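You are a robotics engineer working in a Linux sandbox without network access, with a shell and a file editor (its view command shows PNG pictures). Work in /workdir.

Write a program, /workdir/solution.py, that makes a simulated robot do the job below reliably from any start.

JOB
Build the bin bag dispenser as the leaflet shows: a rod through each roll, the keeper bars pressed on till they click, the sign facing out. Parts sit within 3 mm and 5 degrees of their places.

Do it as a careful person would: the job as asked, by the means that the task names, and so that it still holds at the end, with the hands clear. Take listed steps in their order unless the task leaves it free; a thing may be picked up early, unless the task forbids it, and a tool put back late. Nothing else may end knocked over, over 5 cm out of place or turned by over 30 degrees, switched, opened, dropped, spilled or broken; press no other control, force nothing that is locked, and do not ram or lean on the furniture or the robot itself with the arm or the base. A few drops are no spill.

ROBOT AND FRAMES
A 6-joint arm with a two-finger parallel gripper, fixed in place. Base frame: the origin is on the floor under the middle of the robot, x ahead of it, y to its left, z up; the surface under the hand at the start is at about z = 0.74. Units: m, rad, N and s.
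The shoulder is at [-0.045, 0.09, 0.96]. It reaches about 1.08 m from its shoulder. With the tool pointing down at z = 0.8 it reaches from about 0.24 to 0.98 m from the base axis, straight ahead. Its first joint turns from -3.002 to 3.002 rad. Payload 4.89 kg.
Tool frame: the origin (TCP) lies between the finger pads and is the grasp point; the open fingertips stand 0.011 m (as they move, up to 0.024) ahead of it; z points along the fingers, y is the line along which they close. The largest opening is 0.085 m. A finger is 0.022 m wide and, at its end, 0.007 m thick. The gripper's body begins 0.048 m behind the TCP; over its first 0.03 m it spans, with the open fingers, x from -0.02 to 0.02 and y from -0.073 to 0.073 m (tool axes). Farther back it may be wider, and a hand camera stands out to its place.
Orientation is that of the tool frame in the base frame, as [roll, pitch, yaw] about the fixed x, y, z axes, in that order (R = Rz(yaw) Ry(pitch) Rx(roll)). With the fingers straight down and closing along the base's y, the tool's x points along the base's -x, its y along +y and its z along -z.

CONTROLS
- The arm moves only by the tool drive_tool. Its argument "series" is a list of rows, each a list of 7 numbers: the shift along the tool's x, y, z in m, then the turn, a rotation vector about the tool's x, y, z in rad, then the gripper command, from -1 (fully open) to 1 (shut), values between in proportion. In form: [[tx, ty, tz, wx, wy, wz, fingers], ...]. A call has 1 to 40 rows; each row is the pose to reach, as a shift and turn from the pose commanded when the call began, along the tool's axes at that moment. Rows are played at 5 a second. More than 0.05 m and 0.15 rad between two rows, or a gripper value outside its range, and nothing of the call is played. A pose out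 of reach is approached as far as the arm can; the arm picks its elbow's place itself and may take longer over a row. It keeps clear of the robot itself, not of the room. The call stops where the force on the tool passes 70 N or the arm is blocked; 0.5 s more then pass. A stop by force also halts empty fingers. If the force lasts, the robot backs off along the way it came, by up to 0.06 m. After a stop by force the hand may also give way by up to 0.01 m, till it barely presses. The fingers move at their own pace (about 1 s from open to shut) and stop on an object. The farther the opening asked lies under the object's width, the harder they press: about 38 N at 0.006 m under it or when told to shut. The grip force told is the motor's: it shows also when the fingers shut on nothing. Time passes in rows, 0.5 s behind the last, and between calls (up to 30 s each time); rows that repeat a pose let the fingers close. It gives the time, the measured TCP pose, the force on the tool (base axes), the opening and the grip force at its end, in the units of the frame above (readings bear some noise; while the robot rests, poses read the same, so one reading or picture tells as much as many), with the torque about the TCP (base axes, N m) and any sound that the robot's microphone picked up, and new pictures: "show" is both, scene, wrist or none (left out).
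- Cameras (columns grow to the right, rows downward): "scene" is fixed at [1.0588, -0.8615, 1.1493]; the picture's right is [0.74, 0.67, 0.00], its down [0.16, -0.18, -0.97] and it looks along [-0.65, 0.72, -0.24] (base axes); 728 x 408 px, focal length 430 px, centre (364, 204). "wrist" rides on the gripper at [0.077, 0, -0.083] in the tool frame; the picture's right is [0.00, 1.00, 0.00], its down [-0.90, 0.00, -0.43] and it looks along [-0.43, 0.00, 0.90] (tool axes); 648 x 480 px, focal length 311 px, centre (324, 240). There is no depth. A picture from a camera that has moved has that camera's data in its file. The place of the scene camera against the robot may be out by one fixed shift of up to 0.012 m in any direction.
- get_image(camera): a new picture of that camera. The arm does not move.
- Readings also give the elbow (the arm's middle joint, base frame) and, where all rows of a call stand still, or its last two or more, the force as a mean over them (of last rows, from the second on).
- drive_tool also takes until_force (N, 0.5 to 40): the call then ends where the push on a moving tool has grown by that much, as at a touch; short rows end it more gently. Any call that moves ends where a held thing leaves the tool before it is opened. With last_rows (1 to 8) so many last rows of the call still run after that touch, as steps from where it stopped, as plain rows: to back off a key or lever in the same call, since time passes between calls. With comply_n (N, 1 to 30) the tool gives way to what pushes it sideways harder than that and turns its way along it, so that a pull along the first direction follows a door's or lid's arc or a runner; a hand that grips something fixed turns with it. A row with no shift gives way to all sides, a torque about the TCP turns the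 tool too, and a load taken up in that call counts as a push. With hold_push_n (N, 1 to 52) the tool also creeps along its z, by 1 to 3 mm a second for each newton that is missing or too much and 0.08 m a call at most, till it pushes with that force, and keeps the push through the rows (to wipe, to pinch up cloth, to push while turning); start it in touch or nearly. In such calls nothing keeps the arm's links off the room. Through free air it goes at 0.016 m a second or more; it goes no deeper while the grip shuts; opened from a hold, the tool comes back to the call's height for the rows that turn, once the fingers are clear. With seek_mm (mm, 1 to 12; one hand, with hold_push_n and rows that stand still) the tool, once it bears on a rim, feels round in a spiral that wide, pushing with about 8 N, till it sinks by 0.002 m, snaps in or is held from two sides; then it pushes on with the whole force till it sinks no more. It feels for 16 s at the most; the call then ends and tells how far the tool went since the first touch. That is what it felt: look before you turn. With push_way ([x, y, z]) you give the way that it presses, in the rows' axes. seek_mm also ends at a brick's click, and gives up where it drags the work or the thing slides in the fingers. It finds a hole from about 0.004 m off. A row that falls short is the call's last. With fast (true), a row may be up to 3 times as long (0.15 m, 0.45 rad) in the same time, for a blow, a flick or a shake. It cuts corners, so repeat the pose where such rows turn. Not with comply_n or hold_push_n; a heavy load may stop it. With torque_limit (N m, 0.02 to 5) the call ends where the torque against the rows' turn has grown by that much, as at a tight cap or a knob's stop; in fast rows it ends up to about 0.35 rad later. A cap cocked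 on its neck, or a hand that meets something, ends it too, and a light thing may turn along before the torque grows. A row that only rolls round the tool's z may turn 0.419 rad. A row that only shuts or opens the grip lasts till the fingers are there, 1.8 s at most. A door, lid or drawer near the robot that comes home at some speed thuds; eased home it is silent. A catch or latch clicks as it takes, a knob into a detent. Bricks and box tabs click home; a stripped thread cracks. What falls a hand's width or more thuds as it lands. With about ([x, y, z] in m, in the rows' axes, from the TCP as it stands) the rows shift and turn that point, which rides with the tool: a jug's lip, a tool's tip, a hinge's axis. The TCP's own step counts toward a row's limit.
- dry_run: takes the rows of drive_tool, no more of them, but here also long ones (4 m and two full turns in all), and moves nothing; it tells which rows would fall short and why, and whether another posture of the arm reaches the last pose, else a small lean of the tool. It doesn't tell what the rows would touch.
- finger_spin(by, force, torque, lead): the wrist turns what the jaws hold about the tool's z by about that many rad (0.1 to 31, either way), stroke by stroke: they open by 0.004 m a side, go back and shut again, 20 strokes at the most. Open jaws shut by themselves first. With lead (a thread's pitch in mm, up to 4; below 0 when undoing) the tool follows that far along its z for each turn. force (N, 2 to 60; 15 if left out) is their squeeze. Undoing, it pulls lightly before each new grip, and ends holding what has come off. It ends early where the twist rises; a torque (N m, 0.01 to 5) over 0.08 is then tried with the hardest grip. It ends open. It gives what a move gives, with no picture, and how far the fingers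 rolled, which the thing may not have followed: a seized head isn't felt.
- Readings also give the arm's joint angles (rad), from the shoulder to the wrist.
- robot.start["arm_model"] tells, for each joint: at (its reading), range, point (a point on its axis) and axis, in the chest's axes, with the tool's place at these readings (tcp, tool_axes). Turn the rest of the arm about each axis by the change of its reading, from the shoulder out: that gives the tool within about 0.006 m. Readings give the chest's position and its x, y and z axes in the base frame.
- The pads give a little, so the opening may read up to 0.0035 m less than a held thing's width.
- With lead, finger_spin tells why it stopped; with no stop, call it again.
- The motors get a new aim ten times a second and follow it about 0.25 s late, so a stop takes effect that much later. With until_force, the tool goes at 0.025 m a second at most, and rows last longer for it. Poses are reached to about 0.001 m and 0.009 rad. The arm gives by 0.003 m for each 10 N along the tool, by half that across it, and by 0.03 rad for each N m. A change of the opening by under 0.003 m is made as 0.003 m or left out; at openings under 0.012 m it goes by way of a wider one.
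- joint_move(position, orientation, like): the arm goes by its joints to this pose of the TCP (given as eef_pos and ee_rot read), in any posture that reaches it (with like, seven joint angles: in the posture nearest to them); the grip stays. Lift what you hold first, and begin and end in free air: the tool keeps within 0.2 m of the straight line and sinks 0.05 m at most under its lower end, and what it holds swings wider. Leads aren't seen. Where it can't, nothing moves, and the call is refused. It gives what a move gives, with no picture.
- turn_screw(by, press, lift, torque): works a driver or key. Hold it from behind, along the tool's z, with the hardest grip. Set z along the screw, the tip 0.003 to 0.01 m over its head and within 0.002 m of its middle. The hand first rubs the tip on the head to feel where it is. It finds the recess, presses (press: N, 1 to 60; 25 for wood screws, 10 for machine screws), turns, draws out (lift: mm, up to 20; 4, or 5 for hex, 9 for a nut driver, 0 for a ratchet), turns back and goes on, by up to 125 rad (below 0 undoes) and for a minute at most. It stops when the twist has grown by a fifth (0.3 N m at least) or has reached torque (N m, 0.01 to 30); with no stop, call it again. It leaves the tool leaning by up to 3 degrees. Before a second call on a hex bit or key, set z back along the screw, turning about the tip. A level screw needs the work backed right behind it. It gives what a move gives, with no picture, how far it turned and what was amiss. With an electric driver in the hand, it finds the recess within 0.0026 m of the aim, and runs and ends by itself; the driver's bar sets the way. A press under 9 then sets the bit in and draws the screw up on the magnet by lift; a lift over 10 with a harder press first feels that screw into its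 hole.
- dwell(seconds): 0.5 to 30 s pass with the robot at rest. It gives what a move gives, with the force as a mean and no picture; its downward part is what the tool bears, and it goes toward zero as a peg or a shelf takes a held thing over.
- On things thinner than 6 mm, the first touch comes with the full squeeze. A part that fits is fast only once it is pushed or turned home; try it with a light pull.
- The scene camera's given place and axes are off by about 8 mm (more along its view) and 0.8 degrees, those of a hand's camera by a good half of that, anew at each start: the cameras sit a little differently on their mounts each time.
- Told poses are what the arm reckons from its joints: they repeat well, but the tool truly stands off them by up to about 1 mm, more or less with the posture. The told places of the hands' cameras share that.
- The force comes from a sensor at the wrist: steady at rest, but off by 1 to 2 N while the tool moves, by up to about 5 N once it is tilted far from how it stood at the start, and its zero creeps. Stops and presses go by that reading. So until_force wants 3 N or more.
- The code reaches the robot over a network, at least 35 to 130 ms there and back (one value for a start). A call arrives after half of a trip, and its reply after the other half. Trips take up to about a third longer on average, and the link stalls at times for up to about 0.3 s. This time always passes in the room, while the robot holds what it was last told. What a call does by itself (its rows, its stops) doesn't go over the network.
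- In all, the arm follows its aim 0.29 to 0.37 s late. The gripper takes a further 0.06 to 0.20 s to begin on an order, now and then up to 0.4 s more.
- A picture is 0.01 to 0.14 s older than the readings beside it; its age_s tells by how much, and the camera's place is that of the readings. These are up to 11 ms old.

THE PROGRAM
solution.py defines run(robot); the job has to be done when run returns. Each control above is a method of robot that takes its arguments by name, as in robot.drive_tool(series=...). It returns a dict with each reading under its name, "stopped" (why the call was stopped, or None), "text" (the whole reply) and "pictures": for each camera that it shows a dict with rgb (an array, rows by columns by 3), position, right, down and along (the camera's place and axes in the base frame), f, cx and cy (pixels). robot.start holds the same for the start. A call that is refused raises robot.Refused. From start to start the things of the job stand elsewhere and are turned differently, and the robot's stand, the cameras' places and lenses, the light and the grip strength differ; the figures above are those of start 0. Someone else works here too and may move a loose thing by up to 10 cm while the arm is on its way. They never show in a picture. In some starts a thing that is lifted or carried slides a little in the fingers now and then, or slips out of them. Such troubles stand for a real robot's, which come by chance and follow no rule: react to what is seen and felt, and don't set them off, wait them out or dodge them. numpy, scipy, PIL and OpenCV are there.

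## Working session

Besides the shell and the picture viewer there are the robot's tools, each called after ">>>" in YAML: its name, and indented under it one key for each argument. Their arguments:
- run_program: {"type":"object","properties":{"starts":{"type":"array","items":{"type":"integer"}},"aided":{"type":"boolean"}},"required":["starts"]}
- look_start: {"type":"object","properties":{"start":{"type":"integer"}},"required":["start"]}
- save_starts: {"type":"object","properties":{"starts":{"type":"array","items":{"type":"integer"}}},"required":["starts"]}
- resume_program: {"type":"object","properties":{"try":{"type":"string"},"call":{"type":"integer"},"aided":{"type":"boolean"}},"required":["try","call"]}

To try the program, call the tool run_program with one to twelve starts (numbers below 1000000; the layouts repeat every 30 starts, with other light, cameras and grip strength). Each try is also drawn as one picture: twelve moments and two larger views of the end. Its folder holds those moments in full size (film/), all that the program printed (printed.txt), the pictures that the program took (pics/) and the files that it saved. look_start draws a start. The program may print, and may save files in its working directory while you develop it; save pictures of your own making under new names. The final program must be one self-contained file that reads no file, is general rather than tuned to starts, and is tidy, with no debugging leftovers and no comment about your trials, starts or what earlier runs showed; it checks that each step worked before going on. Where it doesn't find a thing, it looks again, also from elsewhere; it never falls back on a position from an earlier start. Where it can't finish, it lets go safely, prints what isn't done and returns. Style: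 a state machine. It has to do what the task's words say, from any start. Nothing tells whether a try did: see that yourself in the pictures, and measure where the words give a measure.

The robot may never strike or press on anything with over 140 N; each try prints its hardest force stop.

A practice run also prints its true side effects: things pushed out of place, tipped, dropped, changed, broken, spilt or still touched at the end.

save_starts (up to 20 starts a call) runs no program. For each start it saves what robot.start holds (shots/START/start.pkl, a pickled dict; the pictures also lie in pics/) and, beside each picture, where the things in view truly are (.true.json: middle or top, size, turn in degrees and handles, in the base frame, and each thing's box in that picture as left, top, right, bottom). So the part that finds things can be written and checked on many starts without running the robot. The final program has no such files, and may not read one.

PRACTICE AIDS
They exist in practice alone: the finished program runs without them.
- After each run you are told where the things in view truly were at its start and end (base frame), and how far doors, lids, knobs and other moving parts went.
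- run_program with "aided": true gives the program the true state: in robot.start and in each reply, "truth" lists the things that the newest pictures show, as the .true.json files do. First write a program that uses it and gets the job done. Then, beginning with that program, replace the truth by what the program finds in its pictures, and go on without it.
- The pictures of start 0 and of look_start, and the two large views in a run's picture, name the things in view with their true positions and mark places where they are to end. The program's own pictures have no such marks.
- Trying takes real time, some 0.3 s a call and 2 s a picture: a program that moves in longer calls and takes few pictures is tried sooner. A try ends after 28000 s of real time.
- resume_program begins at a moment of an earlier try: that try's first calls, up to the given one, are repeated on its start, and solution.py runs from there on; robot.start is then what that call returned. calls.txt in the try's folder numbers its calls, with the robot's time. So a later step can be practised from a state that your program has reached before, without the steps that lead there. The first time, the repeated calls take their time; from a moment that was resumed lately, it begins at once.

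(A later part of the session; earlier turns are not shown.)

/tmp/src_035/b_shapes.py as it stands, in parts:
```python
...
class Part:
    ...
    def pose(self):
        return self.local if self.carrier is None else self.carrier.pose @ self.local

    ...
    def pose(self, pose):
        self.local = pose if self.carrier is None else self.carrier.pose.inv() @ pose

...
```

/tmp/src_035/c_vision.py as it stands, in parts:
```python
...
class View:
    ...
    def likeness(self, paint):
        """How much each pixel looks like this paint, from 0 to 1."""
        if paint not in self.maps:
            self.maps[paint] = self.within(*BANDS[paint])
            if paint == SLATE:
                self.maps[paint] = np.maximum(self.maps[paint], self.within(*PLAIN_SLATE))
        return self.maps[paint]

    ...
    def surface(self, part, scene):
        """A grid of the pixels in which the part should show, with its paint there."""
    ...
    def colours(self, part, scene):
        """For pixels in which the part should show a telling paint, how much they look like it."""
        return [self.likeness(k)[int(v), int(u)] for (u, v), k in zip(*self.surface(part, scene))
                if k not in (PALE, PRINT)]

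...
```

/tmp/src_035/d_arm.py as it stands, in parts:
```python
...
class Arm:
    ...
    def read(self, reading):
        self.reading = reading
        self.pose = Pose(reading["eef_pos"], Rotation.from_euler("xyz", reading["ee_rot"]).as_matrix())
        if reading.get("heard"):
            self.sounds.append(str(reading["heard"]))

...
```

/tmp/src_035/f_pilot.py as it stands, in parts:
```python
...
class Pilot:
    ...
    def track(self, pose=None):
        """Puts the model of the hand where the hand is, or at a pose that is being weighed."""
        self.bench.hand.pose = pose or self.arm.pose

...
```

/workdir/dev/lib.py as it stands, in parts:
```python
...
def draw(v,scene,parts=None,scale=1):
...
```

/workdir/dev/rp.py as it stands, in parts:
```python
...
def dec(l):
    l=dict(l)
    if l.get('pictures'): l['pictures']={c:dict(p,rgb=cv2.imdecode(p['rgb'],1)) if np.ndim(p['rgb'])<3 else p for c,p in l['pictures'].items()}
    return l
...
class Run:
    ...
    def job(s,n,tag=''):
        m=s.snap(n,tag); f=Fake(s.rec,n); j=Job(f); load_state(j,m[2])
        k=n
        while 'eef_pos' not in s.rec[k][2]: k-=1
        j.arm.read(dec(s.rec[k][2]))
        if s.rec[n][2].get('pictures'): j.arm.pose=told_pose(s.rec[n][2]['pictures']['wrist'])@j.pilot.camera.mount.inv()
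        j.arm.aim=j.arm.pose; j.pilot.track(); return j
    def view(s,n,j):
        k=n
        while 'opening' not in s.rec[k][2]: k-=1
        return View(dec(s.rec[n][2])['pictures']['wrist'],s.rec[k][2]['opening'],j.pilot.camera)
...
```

```bash
cd /workdir; sed -n 1,330p src/c_vision.py
```

```text
# ---------------------------------------------------------------- seeing

REMAP_LIMIT = 30000      # OpenCV samples no more points than this in a row


def between(value, lo, hi, soft):
    return np.clip((value - lo) / soft + 0.5, 0, 1) * np.clip((hi - value) / soft + 0.5, 0, 1)


def told_pose(picture):
    axes = np.column_stack([picture[k] for k in ("right", "down", "along")])
    return Pose(picture["position"], Rotation.from_matrix(axes).as_matrix())


class Camera:
    """The hand camera: its lens, how it really sits against its told place, and the table's grey in it."""

    def __init__(self, picture, tool):
        self.mount, self.error = tool.inv() @ told_pose(picture), Pose()
        self.f, self.centre = picture["f"], vec(picture["cx"], picture["cy"]) - 0.5
        self.size = np.shape(picture["rgb"])[:2]
        self.grey = None
        self.mask_margin = 20

    def project(self, local):
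        depth = np.maximum(local[..., 2], 1e-3)
        return local[..., :2] / depth[..., None] * self.f + self.centre, depth

    def beside_hand(self, opening):
        """The pixels that the hand leaves free."""
        hand = np.zeros(self.size, np.uint8)
        for solid in hand_shape(round(opening * 1000)).solids[:5]:
            pixels, _ = self.project((self.mount @ self.error).inv() @ solid.corners)
            cv2.fillConvexPoly(hand, cv2.convexHull(np.clip(pixels, -4000, 4000).round().astype(np.int32)), 1)
        clear = 1 - cv2.dilate(hand, np.ones((2 * self.mask_margin + 1,) * 2, np.uint8))
        clear[:4] = clear[-4:] = clear[:, :4] = clear[:, -4:] = 0
        return clear

    def learn_grey(self, pictures):
        """Takes the commonest tint among the lighter pixels for that of the table."""
        pixels = np.vstack([cv2.blur(np.asarray(p["rgb"], np.float32), (3, 3))[:self.size[0] // 2:4, ::4].reshape(-1, 3)
                            for p in pictures]) + 1
        light = pixels.mean(1)
        pixels = pixels[light > 0.6 * np.percentile(light, 85)]
        tint = np.log(pixels[:, [0, 2]] / pixels[:, 1:2])
        counts, a, b = np.histogram2d(*tint.T, bins=60, range=[(-0.3, 0.3), (-0.4, 0.2)])
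        i, j = np.unravel_index(cv2.GaussianBlur(counts, (0, 0), 1.5).argmax(), counts.shape)
        off = np.linalg.norm(tint - (a[i] + 0.005, b[j] + 0.005), axis=1)
        self.grey = np.median(pixels[off < 0.04], axis=0).astype(np.float32)


class Edges:
    """Outline points of a part, and for each the edges that the picture shows along its outward normal."""

    def __init__(self, view, part, scene, reach):
        self.view, self.reach = view, reach
        self.points, self.pixels, along, self.across, change, either, self.crease = view.outline(part, scene)
        way = view.project(self.points + 1e-3 * part.pose.R[:, 1])[0] - self.pixels
        self.endwise = np.abs((way * self.across).sum(1)) > 0.6 * np.linalg.norm(way, axis=1)
        self.weight = np.where(either & ~self.crease, 0.5, 1)
        steps = np.arange(-reach - 1.0, reach + 1.01, 0.5)
        line = self.pixels[:, None] + steps[None, :, None] * self.across[:, None]
        profile = sum(view.sample(view.rgb, line + s * along[:, None]) for s in (-1, 0, 1)) / 3
        slope = ((profile[:, 2:] - profile[:, :-2]) * change[:, None]).sum(2)
        slope[either] = np.abs(slope[either])
        a, b, c = slope[:, :-2], slope[:, 1:-1], slope[:, 2:]
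        self.strength = np.where((b >= a) & (b > c), b, 0)
        self.shifts = steps[2:-2] + 0.25 * ((a - c) / np.minimum(a - 2 * b + c, -1e-6)).clip(-1, 1)

    @staticmethod
    def sureness(strength):
        return np.clip((strength - 0.02) / 0.04, 0, 1)

    def strongest(self):
        """How far out each point's strongest edge is, and how surely it is seen."""
        merit = self.strength * (1 - 0.5 * (self.shifts / self.reach) ** 2)
        pick = np.arange(len(merit)), merit.argmax(1)
        return self.shifts[pick], self.sureness(merit[pick]) * self.weight

    def merits(self):
        """How much each edge counts; a point's weaker edges count for a little less than its strongest."""
        relative = self.strength / (self.strength.max(1, keepdims=True) + 1e-9)
        return self.sureness(self.strength) * (0.4 + 0.6 * relative) * self.weight[:, None]

    def support(self, points):
        """For each set of moved outline points, the share of side points plus that of end points that lie on edges."""
        bump = np.exp(-0.5 * (np.arange(-5, 6) / 2.0) ** 2)
        hits = np.zeros((len(self.points), self.strength.shape[1] + 12))
        for k, height in enumerate(bump):
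            band = hits[:, 1 + k:1 + k + self.strength.shape[1]]
            np.maximum(band, height * self.sureness(self.strength), out=band)
        hits -= cv2.blur(hits, (25, 1))
        shift = ((self.view.project(points)[0] - self.pixels) * self.across).sum(-1)
        column = np.clip(np.round(2 * (shift + self.reach)).astype(int) + 6, 0, hits.shape[1] - 1)
        share = np.where(self.endwise, 1 / max(self.endwise.sum(), 3), 1 / max((~self.endwise).sum(), 8))
        return hits[np.arange(len(self.points)), column] @ share


class View:
    """One picture of the hand camera."""

    def __init__(self, picture, opening, camera):
        self.told, self.camera, self.opening = told_pose(picture), camera, opening
        self.rgb = cv2.GaussianBlur(np.asarray(picture["rgb"], np.float32), (0, 0), 0.7) / camera.grey
        self.clear = camera.beside_hand(opening)
        self.maps = {}

    @property
    def pose(self):
        return self.told @ self.camera.error

    @classmethod
    def of_fingers(cls, shots, camera):
        """What stays the same in pictures taken at one opening, as a view in the tool frame."""
        picture, opening = shots[0]
        view = cls({**picture, "rgb": np.median([p["rgb"] for p, _ in shots], axis=0)}, opening, camera)
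        view.told, view.clear = camera.mount, np.ones_like(view.clear)
        return view

    def project(self, points):
        return self.camera.project(self.pose.inv() @ points)

    def rays(self, pixels):
        local = np.column_stack([(pixels - self.camera.centre) / self.camera.f, np.ones(len(pixels))])
        return (local / np.linalg.norm(local, axis=1, keepdims=True)) @ self.pose.R.T

    @cached_property
    def shades(self):
        """Each pixel's lightness, and how much redder and bluer than green it is."""
        r, g, b = (cv2.GaussianBlur(self.rgb, (0, 0), 0.7) + 0.03).transpose(2, 0, 1)
        return (r + g + b) / 3, np.log(r / g), np.log(b / g)

    def within(self, *bands):
        return math.prod(between(shade, *band) for shade, band in zip(self.shades, bands))

    def likeness(self, paint):
        """How much each pixel looks like this paint, from 0 to 1."""
        if paint not in self.maps:
            self.maps[paint] = self.within(*BANDS[paint])
            if paint == SLATE:
                self.maps[paint] = np.maximum(self.maps[paint], self.within(*PLAIN_SLATE))
        return self.maps[paint]

    def standing_out(self, paint):
        """How much each pixel looks like a part of this paint and unlike the table or a shadow."""
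        light = self.shades[0]

        def lighter(size):
            return light / (cv2.morphologyEx(light, cv2.MORPH_OPEN, np.ones((size, size), np.uint8)) + 0.02)

        if paint == STEEL:
            glint = between(lighter(9), 1.25, 99, 0.2) * between(light, 0.9, 99, 0.3)
            return cv2.dilate(glint * self.likeness(STEEL), np.ones((2, 2), np.uint8))
        if paint == WHITE:
            white = self.likeness(WHITE) * between(lighter(55), 1.08, 99, 0.1) * between(light, 1.15, 99, 0.15)
            return np.max([white] + [self.likeness(k) for k in (BLUE, GREEN, BLACK)], axis=0)
        return self.within(*PLAIN_SLATE) if paint == SLATE else self.likeness(paint)

    @staticmethod
    def sample(image, pixels):
        """Values of an image at pixels given as rows of points."""
        if not pixels.size:
            return np.zeros(pixels.shape[:2] + image.shape[2:])
        if pixels.shape[1] > REMAP_LIMIT:
            return np.hstack([View.sample(image, half) for half in np.array_split(pixels, 2, axis=1)])
        pixels = pixels.astype(np.float32)
        return cv2.remap(image, pixels[..., 0], pixels[..., 1], cv2.INTER_LINEAR)

    def shows(self, pixels):
        return self.sample(self.clear, pixels[None])[0] > 0

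    def outline(self, part, scene):
        """Edge points of a part at which this view should show a change of paint or, from close by, of shade.

        Creases and bare steel may be lighter on either side, so their edges count either way.
        """
        shape, pose, eye = part.shape, part.pose, self.pose.p
        sight = pose.inv() @ eye - shape.points
        front1, front2 = (shape.face1 * sight).sum(1) > 0, (shape.face2 * sight).sum(1) > 0
        close = (np.linalg.norm(sight, axis=1) < 0.2) & (part.width > 0)
        index = np.flatnonzero(np.where(close | (shape.paints != shape.paints[0]), front1 | front2, front1 != front2))
        points = pose @ shape.points[index]
        pixels, depth = self.project(points)
        along = self.project(points + 1e-3 * shape.tangents[index] @ pose.R.T)[0] - pixels
        stretch = np.linalg.norm(along, axis=1) + 1e-9
        along /= stretch[:, None]
        keep = (depth > 0.03) & (stretch > 0.1e-3 * self.camera.f / depth) & self.shows(pixels)
        index, points, pixels, along = (a[keep] for a in (index, points, pixels, along))
        across = along[:, ::-1] * (1, -1)
        distance = np.linalg.norm(points - eye, axis=1)
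        (d1, p1, n1), (d2, p2, n2) = (cast(scene, eye, self.rays(pixels + s * across)) for s in (-0.8, 0.8))
        own = shape.paints[index]
        crease = close[index] & (p1 == p2) & ((n1 * n2).sum(1) < 0.85) & (np.abs(along[:, 0]) > 0.9)
        first = np.where(crease, np.abs(d1 - distance) < np.abs(d2 - distance), p1 == own)
        keep = ((p1 != p2) | crease) & (p1 != PRINT) & (p2 != PRINT) & (np.where(first, p1, p2) == own)
        keep &= np.abs(np.where(first, d1, d2) - distance) < 0.03
        keep &= np.where(first, d2, d1) > distance - 0.003
        change = COLOURS[p2] - COLOURS[p1]
        either = crease | (np.minimum(p1, p2) <= PALE) & (np.maximum(p1, p2) == STEEL)
        change -= change.mean(1, keepdims=True) * np.maximum(BY_TINT[p1], BY_TINT[p2])[:, None]
        change[either] = 1.0
        size = np.linalg.norm(change, axis=1)
        keep &= size > 0.1
        outward = np.where(first, 1.0, -1.0)[:, None]
        return (points[keep], pixels[keep], along[keep], (across * outward)[keep],
                (change * outward)[keep] / size[keep, None], either[keep], crease[keep])

    def surface(self, part, scene):
        """A grid of the pixels in which the part should show, with its paint there."""
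        corners, _ = self.project(part.pose @ part.shape.corners)
        lo, hi = np.clip([corners.min(0), corners.max(0)], 0, self.camera.size[::-1])
        pixels = np.mgrid[lo[0]:hi[0]:3.0, lo[1]:hi[1]:3.0].reshape(2, -1).T
        pixels = pixels[self.shows(pixels)]
        depth, paint, normal = cast([part], self.pose.p, self.rays(pixels))
        paint[(paint == WHITE) & (normal[:, 2] < 0.5)] = STEEL       # in the shade it may be any grey
        pixels, depth, paint = (a[paint != NOTHING] for a in (pixels, depth, paint))
        keep = cast([p for p in scene if p is not part], self.pose.p, self.rays(pixels))[0] > depth
        return pixels[keep], paint[keep]

    def colours(self, part, scene):
        """For pixels in which the part should show a telling paint, how much they look like it."""
        return [self.likeness(k)[int(v), int(u)] for (u, v), k in zip(*self.surface(part, scene))
                if k not in (PALE, PRINT)]

    def favour(self, part, scene, rival):
        """Of the pixels that clearly tell the part's pose from a rival one, the share that speaks for the rival."""
        twin, paint = Part(part.name, part.shape, local=rival), part.shape.paints[0]
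        others = [p for p in scene if p is not part]
        pixels = np.vstack([self.surface(p, others)[0] for p in (part, twin)])
        first, second = (np.mean([cast(others + [p], self.pose.p, self.rays(pixels + (0, blur)))[1] == paint
                                  for blur in (-1.5, 1.5)], axis=0) for p in (part, twin))
        alike, telling = self.sample(self.likeness(paint), pixels[None])[0], np.abs(first - second) == 1
        return np.where(second, alike, 1 - alike)[telling].sum() / max(telling.sum(), 12)

    def hidden(self, points, scene):
        """Which of the points are out of the picture or behind something."""
        sight = points - self.pose.p
        lengths = np.linalg.norm(sight, axis=1)
        return ~self.shows(self.project(points)[0]) | (cast(scene, self.pose.p, sight / lengths[:, None])[0] < lengths - 0.004)

    def face_colours(self, part, scene, x, y, z):
        """The colours at those points of a grid in the part's frame that this view shows."""
        points = part.pose @ np.stack(np.meshgrid(x, y, z), -1).reshape(-1, 3)
        return self.sample(self.rgb, self.project(points[~self.hidden(points, scene)])[0][None])[0] + 0.03

    def blue_field(self, sign, scene):
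        """How blue the picture is where the blue field of the sign's print should be."""
        r, _, b = self.face_colours(sign, scene, -0.002, np.linspace(-0.068, -0.032, 12), np.linspace(0.006, 0.03, 9)).T
        return np.log(b / r).sum() / max(len(r), 20)

    def groove(self, keeper, scene):
        """How much darker than its rims a line along the keeper bar's underside is; None if that does not show."""
        strips = [self.face_colours(keeper, scene, x, np.linspace(-0.09, 0.09, 40), 0)[:, 0]
                  for x in np.linspace(-0.0075, 0.0075, 21)]
        if unit(keeper.centre - self.pose.p) @ keeper.pose.R[:, 2] < 0.3 or min(map(len, strips)) < 8:
            return None
        profile = np.array([np.median(strip) for strip in strips])
        rims = np.minimum(np.maximum.accumulate(profile), np.maximum.accumulate(profile[::-1])[::-1])
        return (1 - profile / rims)[4:-4].max()


class Freedom:
    """The motions open to a part, and how far each is expected to go.

    `spread` has six entries: shifts along, then turns about, the axes of `frame`.
    """

    def __init__(self, part, spread, frame=None):
        self.part, self.spread = part, np.array(spread, float)
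        self.offset = part.pose.inv() @ (frame or part.pose)
        self.free = np.flatnonzero(self.spread)
        self.moved = np.zeros(6)

    def rates(self, points, pull):
        frame = self.part.pose @ self.offset
        return np.hstack([pull @ frame.R, np.cross(points - frame.p, pull) @ frame.R])[:, self.free]

    def step(self, values):
        change = np.zeros(6)
        change[self.free] = values
        self.moved += change
        self.part.local = self.part.local @ self.offset @ Pose(change[:3], turn(change[3:])) @ self.offset.inv()


WIDE, NARROW, FINE = (9, 7, 5, 4, 3, 2.5), (5, 4, 3, 2.5), (2, 2)


def settle(rates, shifts, merits, spread, gone, change, scales):
    """Robust least squares in which each point follows the one of its edges that suits it best.

    Returns how well the points then lie on edges, and the change of the unknowns.
    """
    rows = np.arange(len(rates))
    for scale in scales:
        weights = merits / (1 + ((shifts - (rates @ change)[:, None]) / scale) ** 2)
        pick = rows, weights.argmax(1)
        normal = (rates.T * weights[pick]) @ rates + np.diag(spread ** -2)
        change = np.linalg.solve(normal, rates.T @ (weights[pick] * shifts[pick]) - gone / spread ** 2)
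    return weights[pick].sum() - 0.5 * (((gone + change) / spread) ** 2).sum(), change


def fit(views, scene, freedoms, reaches=NARROW, calibrate=False, fingers=None):
    """Moves parts (and, to calibrate, the camera on its mount) till their outlines lie on seen edges.

    `fingers` is a view in the tool frame whose finger pads then tie the camera to the hand.
    """
    camera = views[0].camera
    ends = np.cumsum([0] + [len(f.free) for f in freedoms])
    swell, mount = [0.3], [0.005, 0.005, 0.008, 0.008, 0.008, 0.008]
    spread = np.concatenate([f.spread[f.free] for f in freedoms] + [swell] + [mount] * calibrate)
    sights = [(view, part, scene, 1) for view, part in product(views, scene)
              if not part.threaded and any(part.goes_with(freedom.part) for freedom in freedoms)]
    if fingers:
        pads = Part("pads", pads_shape(fingers.opening))
        sights.append((fingers, pads, [pads], 20))
    for reach in reaches:
        blocks = []
        for view, part, around, weight in sights:
            edges = Edges(view, part, around, reach)
            local = view.pose.inv() @ edges.points
            slant = -(edges.across * local[:, :2]).sum(1) / local[:, 2]
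            pull = np.column_stack([edges.across, slant]) * camera.f / local[:, 2:]
            rates = np.zeros((len(local), len(spread)))
            for k, freedom in enumerate(freedoms):
                if part.goes_with(freedom.part):
                    rates[:, ends[k]:ends[k + 1]] = freedom.rates(edges.points, pull @ view.pose.R.T)
                    rates[:, ends[-1]] = ~edges.crease
            if calibrate:
```

```bash
cd /workdir; python dev/rp.py 35_133 71 73 && echo ok; ALL=1 dev/lg 35_133 36 62 | cut -c1-200
```

```text
ok
    .36 t=91.2 1r  [0.5489, 0.4973, 1.0194] F[-0.6, -0.6, 0.7] o=0.0101
    .37 t=97.0 25r  [0.4528, 0.5831, 1.0683] F[2.1, -2.3, -0.2] o=0.085
    .39 t=100.6 14r  [0.4567, 0.4573, 1.0692] F[-0.5, 1.1, 0.0] o=0.085
    .41 t=104.2 14r  [0.5827, 0.4513, 1.0683] F[-1.9, 1.5, 0.1] o=0.085
    .43 t=112.4 36r  [0.5478, 0.5424, 1.0683] F[0.6, -2.5, 0.1] o=0.085
  fallen#44 side plate True heap [0.584 0.466 0.768] [-1. -0.  0.] err [-0.8, -0.3, 0.4] tilt 90
== PLATE 44 t 112.4 cpu 53
    .45 t=121.7 16r  [0.6422, 0.4437, 1.0139] F[-0.7, 0.1, -0.1] o=0.085
    .47 t=124.7 10r  [0.633, 0.5048, 1.0137] F[-0.6, -0.6, -0.3] o=0.085
  seen#48 side plate True 67/34/96 err [-2.5, -0.9, 0.9] tilt 90
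  grip side plate [-0.01   0.046  0.033] [ 0.26 -0.5  -0.83] cpu 55
    .49 t=130.0 16r  [0.5638, 0.5065, 0.8398] F[2.1, -4.3, 0.8] o=0.0792
  one#50 side plate True [0.68, 0.63, 0.99] err [-2.4, 0.9, -0.2] tilt 90
    .51 t=131.8 4r  [0.5619, 0.5071, 0.8098] F[1.6, -4.1, 1.2] o=0.0792
    .52 t=134.2 8r 7 [0.5613, 0.5068, 0.7798] F[1.2, -4.0, 1.0] o=0.0792
    .53 t=136.3 1r  [0.5613, 0.5069, 0.7799] F[1.4, -4.2, 1.3] o=0.0659
    .54 t=137.7 3r  [0.5621, 0.5071, 0.8103] F[1.3, -4.8, -0.8] o=0.0659
    .55 t=139.2 4r  [0.562, 0.5071, 0.8395] F[1.5, -4.0, -0.7] o=0.0659
  load#56 side plate 84/67/97 [-32.6, 0.0, 36.8] pitch -33.9 slope -0.2 err [-0.9, -0.9, -1.4] tilt 90
    .57 t=148.4 31r  [0.4011, 0.3922, 1.0175] F[-2.4, -5.0, 0.0] o=0.0659
  load#58 side plate 96/75/95 [-32.7, 0.3, 36.9] pitch -34.0 slope 89.5 err [-0.2, -0.1, 0.3] tilt 90
  one#58 base False [1.0, 0.0, 0.82] err [0.2, -0.7, 0.6] tilt 0
    .59 t=151.6 10r  [0.4827, 0.5056, 0.9999] F[-0.2, -1.9, -1.1] o=0.0659
  gone ['rod rest']
!! no longer in its place: rod rest
    .62 t=158.9 22r  [0.2748, 0.6765, 1.0503] F[0.7, -2.2, -0.8] o=0.0659
```

View /workdir/v/a.png

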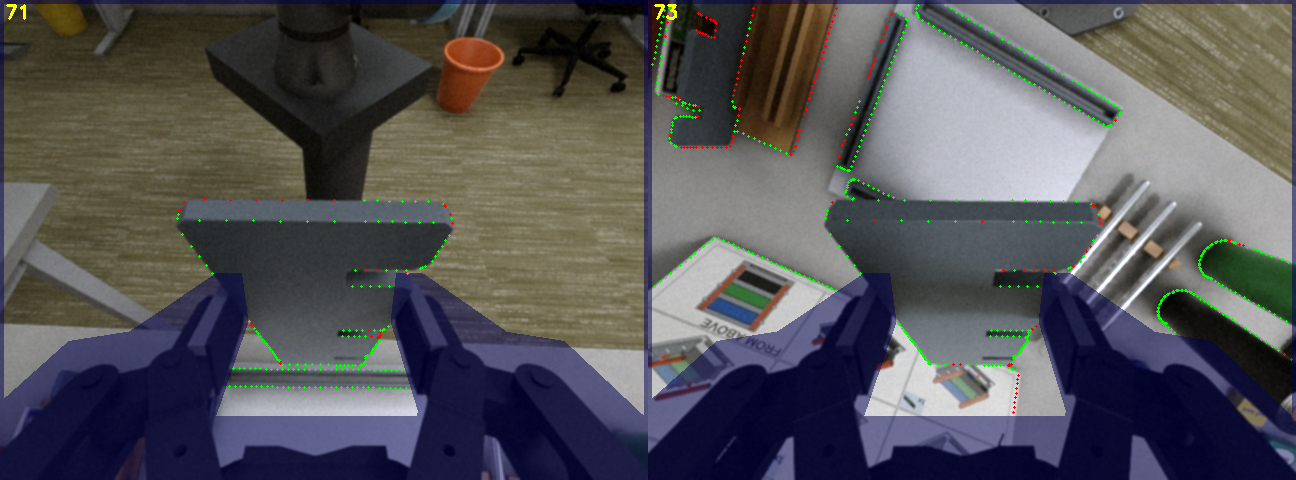

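```bash
cd /workdir; cat > /tmp/t1.py <<'E'
exec(open('dev/rp.py').read())
R=Run('35_133')
j=R.job(71)
j2=R.job(73)
j.arm.pose=j2.arm.pose; j.pilot.track()
v=R.view(73,j)
b=j.bench
for p in b.scene:
    if p.carrier in (b.table,b.astray):
        c=v.colours(p,b.scene); print(p.name,len(c),np.mean(c) if len(c) else None)
px,pa=v.surface(b.rest,b.scene)
im=draw(v,b.scene,scale=1)
im=dec(R.rec[73][2])['pictures']['wrist']['rgb'][...,::-1].copy()
im=cv2.resize(im[150:330,420:600],None,fx=5,fy=5,interpolation=cv2.INTER_CUBIC)
for (u,w),k in zip(px,pa):
    cv2.circle(im,(int((u-420+.5)*5),int((w-150+.5)*5)),2,(0,255,0) if v.likeness(k)[int(w),int(u)]>.5 else (0,0,255),-1)
cv2.imwrite('v/a.png',im)
print(b.rest.pose.p, b.rest.pose.yaw)
E
python /tmp/t1.py; grep -n "def rest_shape" -A14 src/b_shapes.py; grep -n "BANDS" -A12 src/b_shapes.py | head -40; python - <<'E'
import glob
print(open(glob.glob('/workdir/runs/035_start133/log.txt')[0]).read().split('\n')[0][:100])
E
grep -h "rod rest" runs/035_start133/log.txt | head
```

```text
base 945 0.9599333
plate rack 1212 0.94986236
rod rest 99 0.14515135
leaflet 2478 0.6240976
blue roll 0 None
green roll 491 0.8999397
black roll 619 0.6749011
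keeper bar 0 None
keeper bar 41 0.05036653
[0.35813446 0.63624616 0.74060636] 2.2532031399730714
165:def rest_shape():
166-    solids = [box((0.05 * s, 0.06 * s), span(0.06), (0, 0.006), WOOD) for s in (-1, 1)]
167-    for y in span(0.066):
168-        solids.append(box(span(0.06), span(0.006, y), (0, REST_ROD_Z - ROD_R), WOOD))
169-        solids += [box((a * s, b * s), span(0.006, y), (REST_ROD_Z - ROD_R, 0.022), WOOD)
170-                   for a, b in ((0.007, 0.033), (0.047, 0.06)) for s in (-1, 1)]
171-    return Shape(solids)
172-
173-
174-def roll_shape(paint):
175-    return Shape(chamfered(ROLL_R, ROLL_HALF, 0.001, ROLL_R - 0.001, paint, 28) +
176-                 [barrel(0.0124, *span(ROLL_HALF + 1e-4), WOOD, 20), barrel(BORE_R, *span(ROLL_HALF + 2e-4), BORE, 20)])
177-
178-
179-def rod_shape():
14:BANDS = {PALE: ((0.6, 9, 0.15), *GREY),
15-         WHITE: ((0.7, 9, 0.2), *GREY),
16-         BOARD: ((1.12, 9, 0.2), *GREY),
17-         STEEL: ((-1, 9, 0.1), *GREY),
18-         SLATE: ((0.04, 0.78, 0.1), (-0.4, 0.03, 0.08), (-0.05, 0.38, 0.08)),
19-         WOOD: ((0.08, 1.3, 0.05), (0.17, 0.6, 0.08), (-1.2, -0.22, 0.1)),
20-         ORANGE: ((0.25, 9, 0.1), (0.52, 9, 0.14), (-9, -0.2, 0.1)),
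21-         BLUE: ((-1, 9, 0.1), (-9, -0.2, 0.1), (0.32, 9, 0.12)),
22-         GREEN: ((-1, 9, 0.1), (-9, -0.25, 0.1), (-9, -0.2, 0.1)),
23-         BLACK: ((-1, 0.5, 0.15), (-0.15, 0.18, 0.1), (-0.2, 0.2, 0.1)),
24-         BORE: ((-1, 0.45, 0.15), (-0.1, 9, 0.1))}
25-PLAIN_SLATE = (0.04, 1.1, 0.1), (-0.25, -0.035, 0.03), (0.0, 0.2, 0.04)
26-
== SURVEY 0 t 0 cpu 1
  find#24 rod rest True 56/45/51 [0.358 0.636 0.751]
  gone ['rod rest']
!! no longer in its place: rod rest
  find#69 rod rest True 50/46/67 [0.358 0.636 0.752]
  gone ['rod rest']
!! no longer in its place: rod rest
  find#87 rod rest True 50/47/68 [0.358 0.636 0.752]
```

View /workdir/v/a.png

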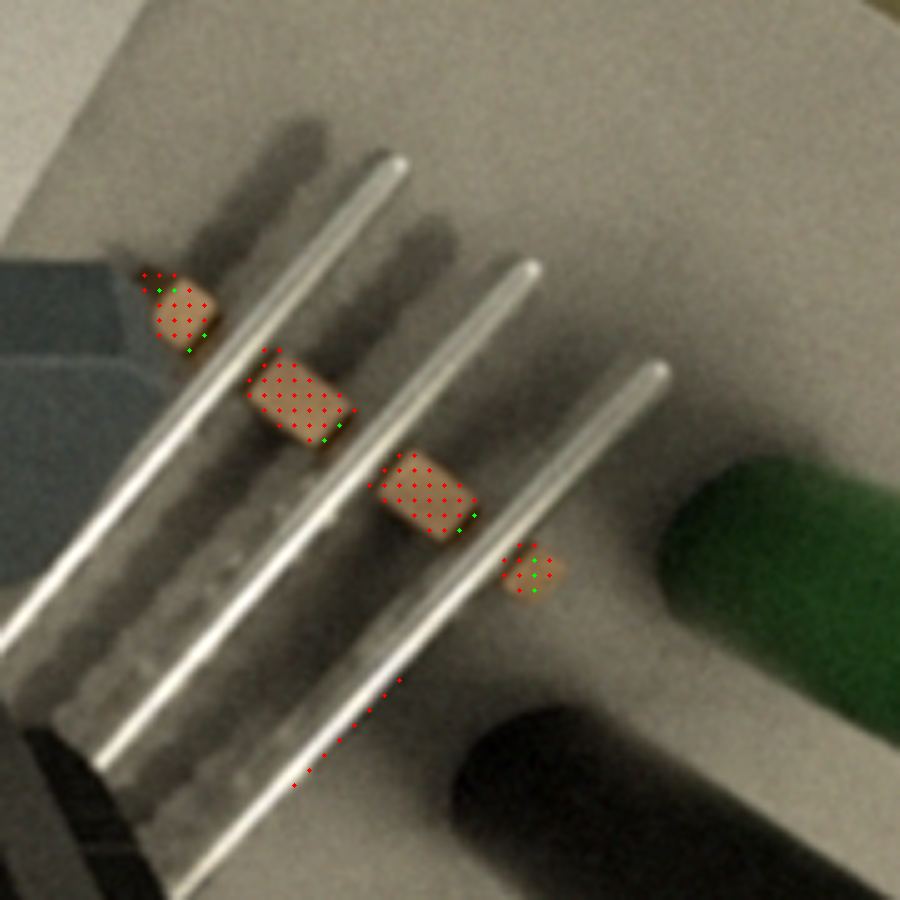

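```bash
cd /workdir; grep -c "gone \[" runs/0[23]*/log.txt | grep -v ":0" | tr '\n' ' '; cat dev/spy.py | sed -n 1,200p | cut -c1-220
```

```text
runs/022_start17/log.txt:2 runs/025_start21/log.txt:1 runs/027_start29/log.txt:1 runs/033_start18/log.txt:2 runs/033_start8/log.txt:1 runs/035_start133/log.txt:5 

# ================================================================ development spy (not part of the program)
import pickle, sys, time, traceback
_NAMES={'base':'dispenser base','leaflet':'dispenser leaflet','sign':'colour sign','blue roll':'blue bag roll','green roll':'green bag roll','black roll':'black bag roll'}
class Spy:
    def __init__(s,robot):
        s.r=robot; s.start=robot.start; s.Refused=robot.Refused; s.n=0; s.rec=[]; s.out=open('log.txt','w'); s.truth=robot.start.get('truth') or []; s.t=0; s.pics=0; s.models=[]; s.job=[]; s.plan=None; s.left=None
        s.keep('start',{},robot.start)
    def keep(s,name,kw,l):
        m={k:v for k,v in l.items() if k not in('pictures','text')}
        if l.get('pictures'):
            m['pictures']={c:dict(p,rgb=cv2.imencode('.png',np.asarray(p['rgb']))[1]) for c,p in l['pictures'].items() if c=='wrist'}; s.truth=l.get('truth') or []; s.pics+=1
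        s.rec.append((name,kw,m))
    def drop(s,kw):
        j=s.job[0] if s.job else None; p=j and j.pilot.load; rows=kw['series']
        if not p: s.left=None
        if not p or not DROPS or 'until_force' in kw or j.arm.asked: return False
        key=p.name.split()[-1]+('+rod' if len(j.bench.group(p))>1 else '')
        if s.plan is None:
            s.rng=np.random.default_rng(int(abs(s.start['eef_pos'][0])*1e4)+DROPS[0]); s.plan=list(DROPS[1])
        if key not in s.plan: return False
        if s.left is None: s.left=int(s.rng.integers(*(DROPS[2] if len(DROPS)>2 else (8,24))))
        if s.left>=len(rows): s.left-=len(rows); return False
        s.plan.remove(key); k=max(s.left,1); s.left=None
        l=s.r.drive_tool(series=rows[:k]); s.n+=1; s.keep('drive_tool',dict(series=rows[:k]),l)
        for g in (1-2*(l['opening']+0.012)/0.085,1):
            kw2=dict(series=[[0,0,0,0,0,0,float(max(g,-1))]]); l=s.r.drive_tool(**kw2); s.n+=1; s.keep('drive_tool',kw2,l)
        s.say(f"    .{s.n} DROP {key} row {k}/{len(rows)} {l['eef_pos']} o={l['opening']}"); s.dropped=dict(l,stopped='dropped'); return True
    def say(s,*a): print(*a,file=s.out); s.out.flush()
    def __getattr__(s,name):
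        def call(**kw):
            if name=='drive_tool' and s.drop(kw): return s.dropped
            l=getattr(s.r,name)(**kw); s.n+=1; s.keep(name,kw,l); s.t=l.get('t',s.t)
            if name=='drive_tool':
                odd=[k[:12]+':'+str(v)[:70] for k,v in l.items() if k.startswith(('out of','heard'))]+(['STOP '+l['stopped'][:60]] if l['stopped'] else [])
                s.say(f"    .{s.n} t={l['t']} {len(kw['series'])}r {kw.get('until_force','')} {l['eef_pos']} F{l['ft_force']} o={l['opening']}",*odd)
            return l
        return call
    def error(s,part):
        ts=[t for t in s.truth if t['name']==_NAMES.get(part.name,part.name)]
        if not ts: return ''
        c=part.pose@(0,0.0965,0.1325) if part.name=='leaflet' else part.centre
        t=min(ts,key=lambda t:np.linalg.norm(c-t['centre']))
        return 'err %s tilt %s'%((part.pose.R.T@(c-t['centre'])*1000).round(1).tolist(),t['tilt'])
def dump_state(j):
    b=j.bench; cam=j.pilot.camera; al=[b.table,b.hand]+b.parts+[b.astray]
    return dict(parts=[(p.local.p.tolist(),p.local.R.tolist(),al.index(p.carrier) if p.carrier else None,p.lost) for p in al],tumbled=[p.tumbled for p in al],
        cam=(cam.error.p.tolist(),cam.error.R.tolist(),None if cam.grey is None else cam.grey.tolist(),cam.mask_margin),done=[al.index(p) for p in j.done],surveyed=j.surveyed,berths=[[(al.index(c),q.p.tolist(),q.R.tolist
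def load_state(j,s):
    b=j.bench; cam=j.pilot.camera; al=[b.table,b.hand]+b.parts+[b.astray]
    for p,(q,R,c,lost) in zip(al,s['parts']): p.local=Pose(q,R); p.carrier=None if c is None else al[c]; p.lost=lost
    for p,bs in zip(al,s.get('berths',[])): p.berths=[(al[c],Pose(q,R)) for c,q,R in bs]
    for p,t in zip(al,s.get('tumbled',[])): p.tumbled=t
    cam.error=Pose(*s['cam'][:2]); cam.grey=np.float32(s['cam'][2]); cam.mask_margin=s['cam'][3]; j.done.clear(); j.done.update(al[i] for i in s['done']); j.surveyed=s['surveyed']; j.arm.asked=s['asked']; b.front=s.get('
def verdict(spy):
    try:
        ts=spy.r.get_image(camera='scene')['truth']; b=next(t for t in ts if t['name']=='dispenser base'); F=flat(*b['centre'][:2],0,math.radians(b['yaw']))@Pose((0,0.01,0)); out=[]
        want={'side plate':[(x,0,.781) for x in(-.095,.095)],'keeper bar':[(x,0,.815) for x in(-.095,.095)],'rod':[(0,y,.796) for y in(-.072,0,.072)],'colour sign':[(0,-.124,.766)],'blue bag roll':[(0,.072,.792)],'green 
        for t in ts:
            if t['name'] in want: e=min((F.inv()@np.array(t['centre'])-w for w in want[t['name']]),key=np.linalg.norm)*1000; out.append('%s %.1f'%(t['name'].split()[0],np.linalg.norm(e))+('(%.1f)'%e[0] if t['name'][-3:] 
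        spy.say('VERDICT',len(out),', '.join(out))
    except Exception as e: spy.say('VERDICT ?',e)
RESUME=None
_run=run
def run(robot):
    spy=Spy(robot); job=spy.job
    def snap(tag):
        b=job[0].bench; cam=job[0].pilot.camera
        spy.models.append((spy.n,tag,dump_state(job[0])))
    def wrap_(cls,name,show):
        f=getattr(cls,name)
        def g(self,*a,**k):
            r=f(self,*a,**k); show(self,r,*a,**k); return r
        setattr(cls,name,g)
    def ev(b,views,p): return '%d/%d/%d'%tuple(100*np.array(evidence(views,b.scene,p))[:3])
    def on_borne(b,r,views,p,*a): spy.say(f'  seen#{spy.n}',p.name,bool(r),ev(b,views,p),spy.error(p)); snap('seen '+p.name)
    def on_one(b,r,v,p): spy.say(f'  one#{spy.n}',p.name,bool(r),np.round(evidence([v],b.scene,*b.group(p)),2).tolist(),spy.error(p)); snap('one '+p.name)
    def on_find(b,r,views,p,*a,**k): spy.say(f'  find#{spy.n}',p.name,r,ev(b,views,p) if r else '',p.centre.round(3)); snap('find '+p.name)
    def on_cal(b,r,views,*a,**k): c=views[0].camera.error; spy.say('  cal',(c.p*1000).round(1),(rotvec_of(c.R)*1000).round(1),b.table.pose.p[2].round(4)); snap('cal')
    wrap_(Bench,'borne_out',on_borne); wrap_(Bench,'confirm_as_one',on_one); wrap_(Bench,'find',on_find); wrap_(Bench,'calibrate',on_cal)
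    wrap_(Bench,'find_again',lambda b,r,v,p,*a: (spy.say(f'  fallen#{spy.n}',p.name,r,p.carrier.name,p.centre.round(3),p.pose.R[2].round(2),spy.error(p)),snap('fallen')))
    wrap_(View,'blue_field',lambda v,r,*a: spy.say('  blue %.2f'%r)); wrap_(View,'groove',lambda v,r,*a: r is not None and spy.say('  groove %.2f'%r))
    wrap_(Job,'push_rod',lambda j,r,rod,c: (spy.say(f'  pushrod#{spy.n}',r,'at %.1f'%(rod.local.p[1]*1000)),snap('rod')))
    wrap_(Job,'choose_grip',lambda j,r,p,*a: spy.say('  grip',p.name,(p.pose.inv()@r.pose).p.round(3),r.pose.R[:,2].round(2),'cpu %.0f'%time.process_time()))
    wrap_(Job,'hook_in',lambda j,r,*a: spy.say('  hook',r,(j.bench.sign.local@j.bench.sign.shape.middle*1000).round(1)))
    wrap_(Job,'pushed_along',lambda j,r,*a: spy.say('  pushed',r))
    wrap_(Bench,'gone',lambda b,r,v: r and spy.say('  gone',[p.name for p in r]))
    wrap_(Job,'next_state',lambda j,r: (spy.say('==',r.name,spy.n,'t',spy.t,'cpu %.0f'%time.process_time()),snap('== '+r.name)))
    wrap_(Job,'seated',lambda j,r,p: (spy.say('  seated',r,(p.local.p*1000).round(1),spy.error(p)),snap('seated')))
    def on_load(j,r,v):
        p=j.pilot.load; spy.say(f'  load#{spy.n}',p.name,ev(j.bench,[v],p),(p.local@p.shape.middle*1000).round(1).tolist(),'pitch %.1f'%math.degrees(math.asin(p.local.R[2,1])),'slope %.1f'%math.degrees(math.asin(p.pose.R
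    wrap_(Job,'measure_load',on_load)
    init=Job.__init__
    def init2(self,r):
        job.append(self); init(self,r)
        if ONLY and not ONLY(self,self.bench.sign): self.done.add(self.bench.sign)
        if RESUME: load_state(self,RESUME); self.pilot.track()
    Job.__init__=init2
    si=Setback.__init__
    def si2(self,*a): spy.say('!!',*a); snap('setback'); si(self,*a)
    Setback.__init__=si2
    if ONLY:
        fo=Job.first_open
        Job.first_open=lambda j,parts: fo(j,[p for p in parts if ONLY(j,p)])
    try: _run(spy)
    except BaseException:
        spy.say(traceback.format_exc()); print(traceback.format_exc()[-600:])
    finally:
        verdict(spy)
        pickle.dump((spy.rec,spy.models),open('rec.pkl','wb'))
DROPS=None; ONLY=None
```

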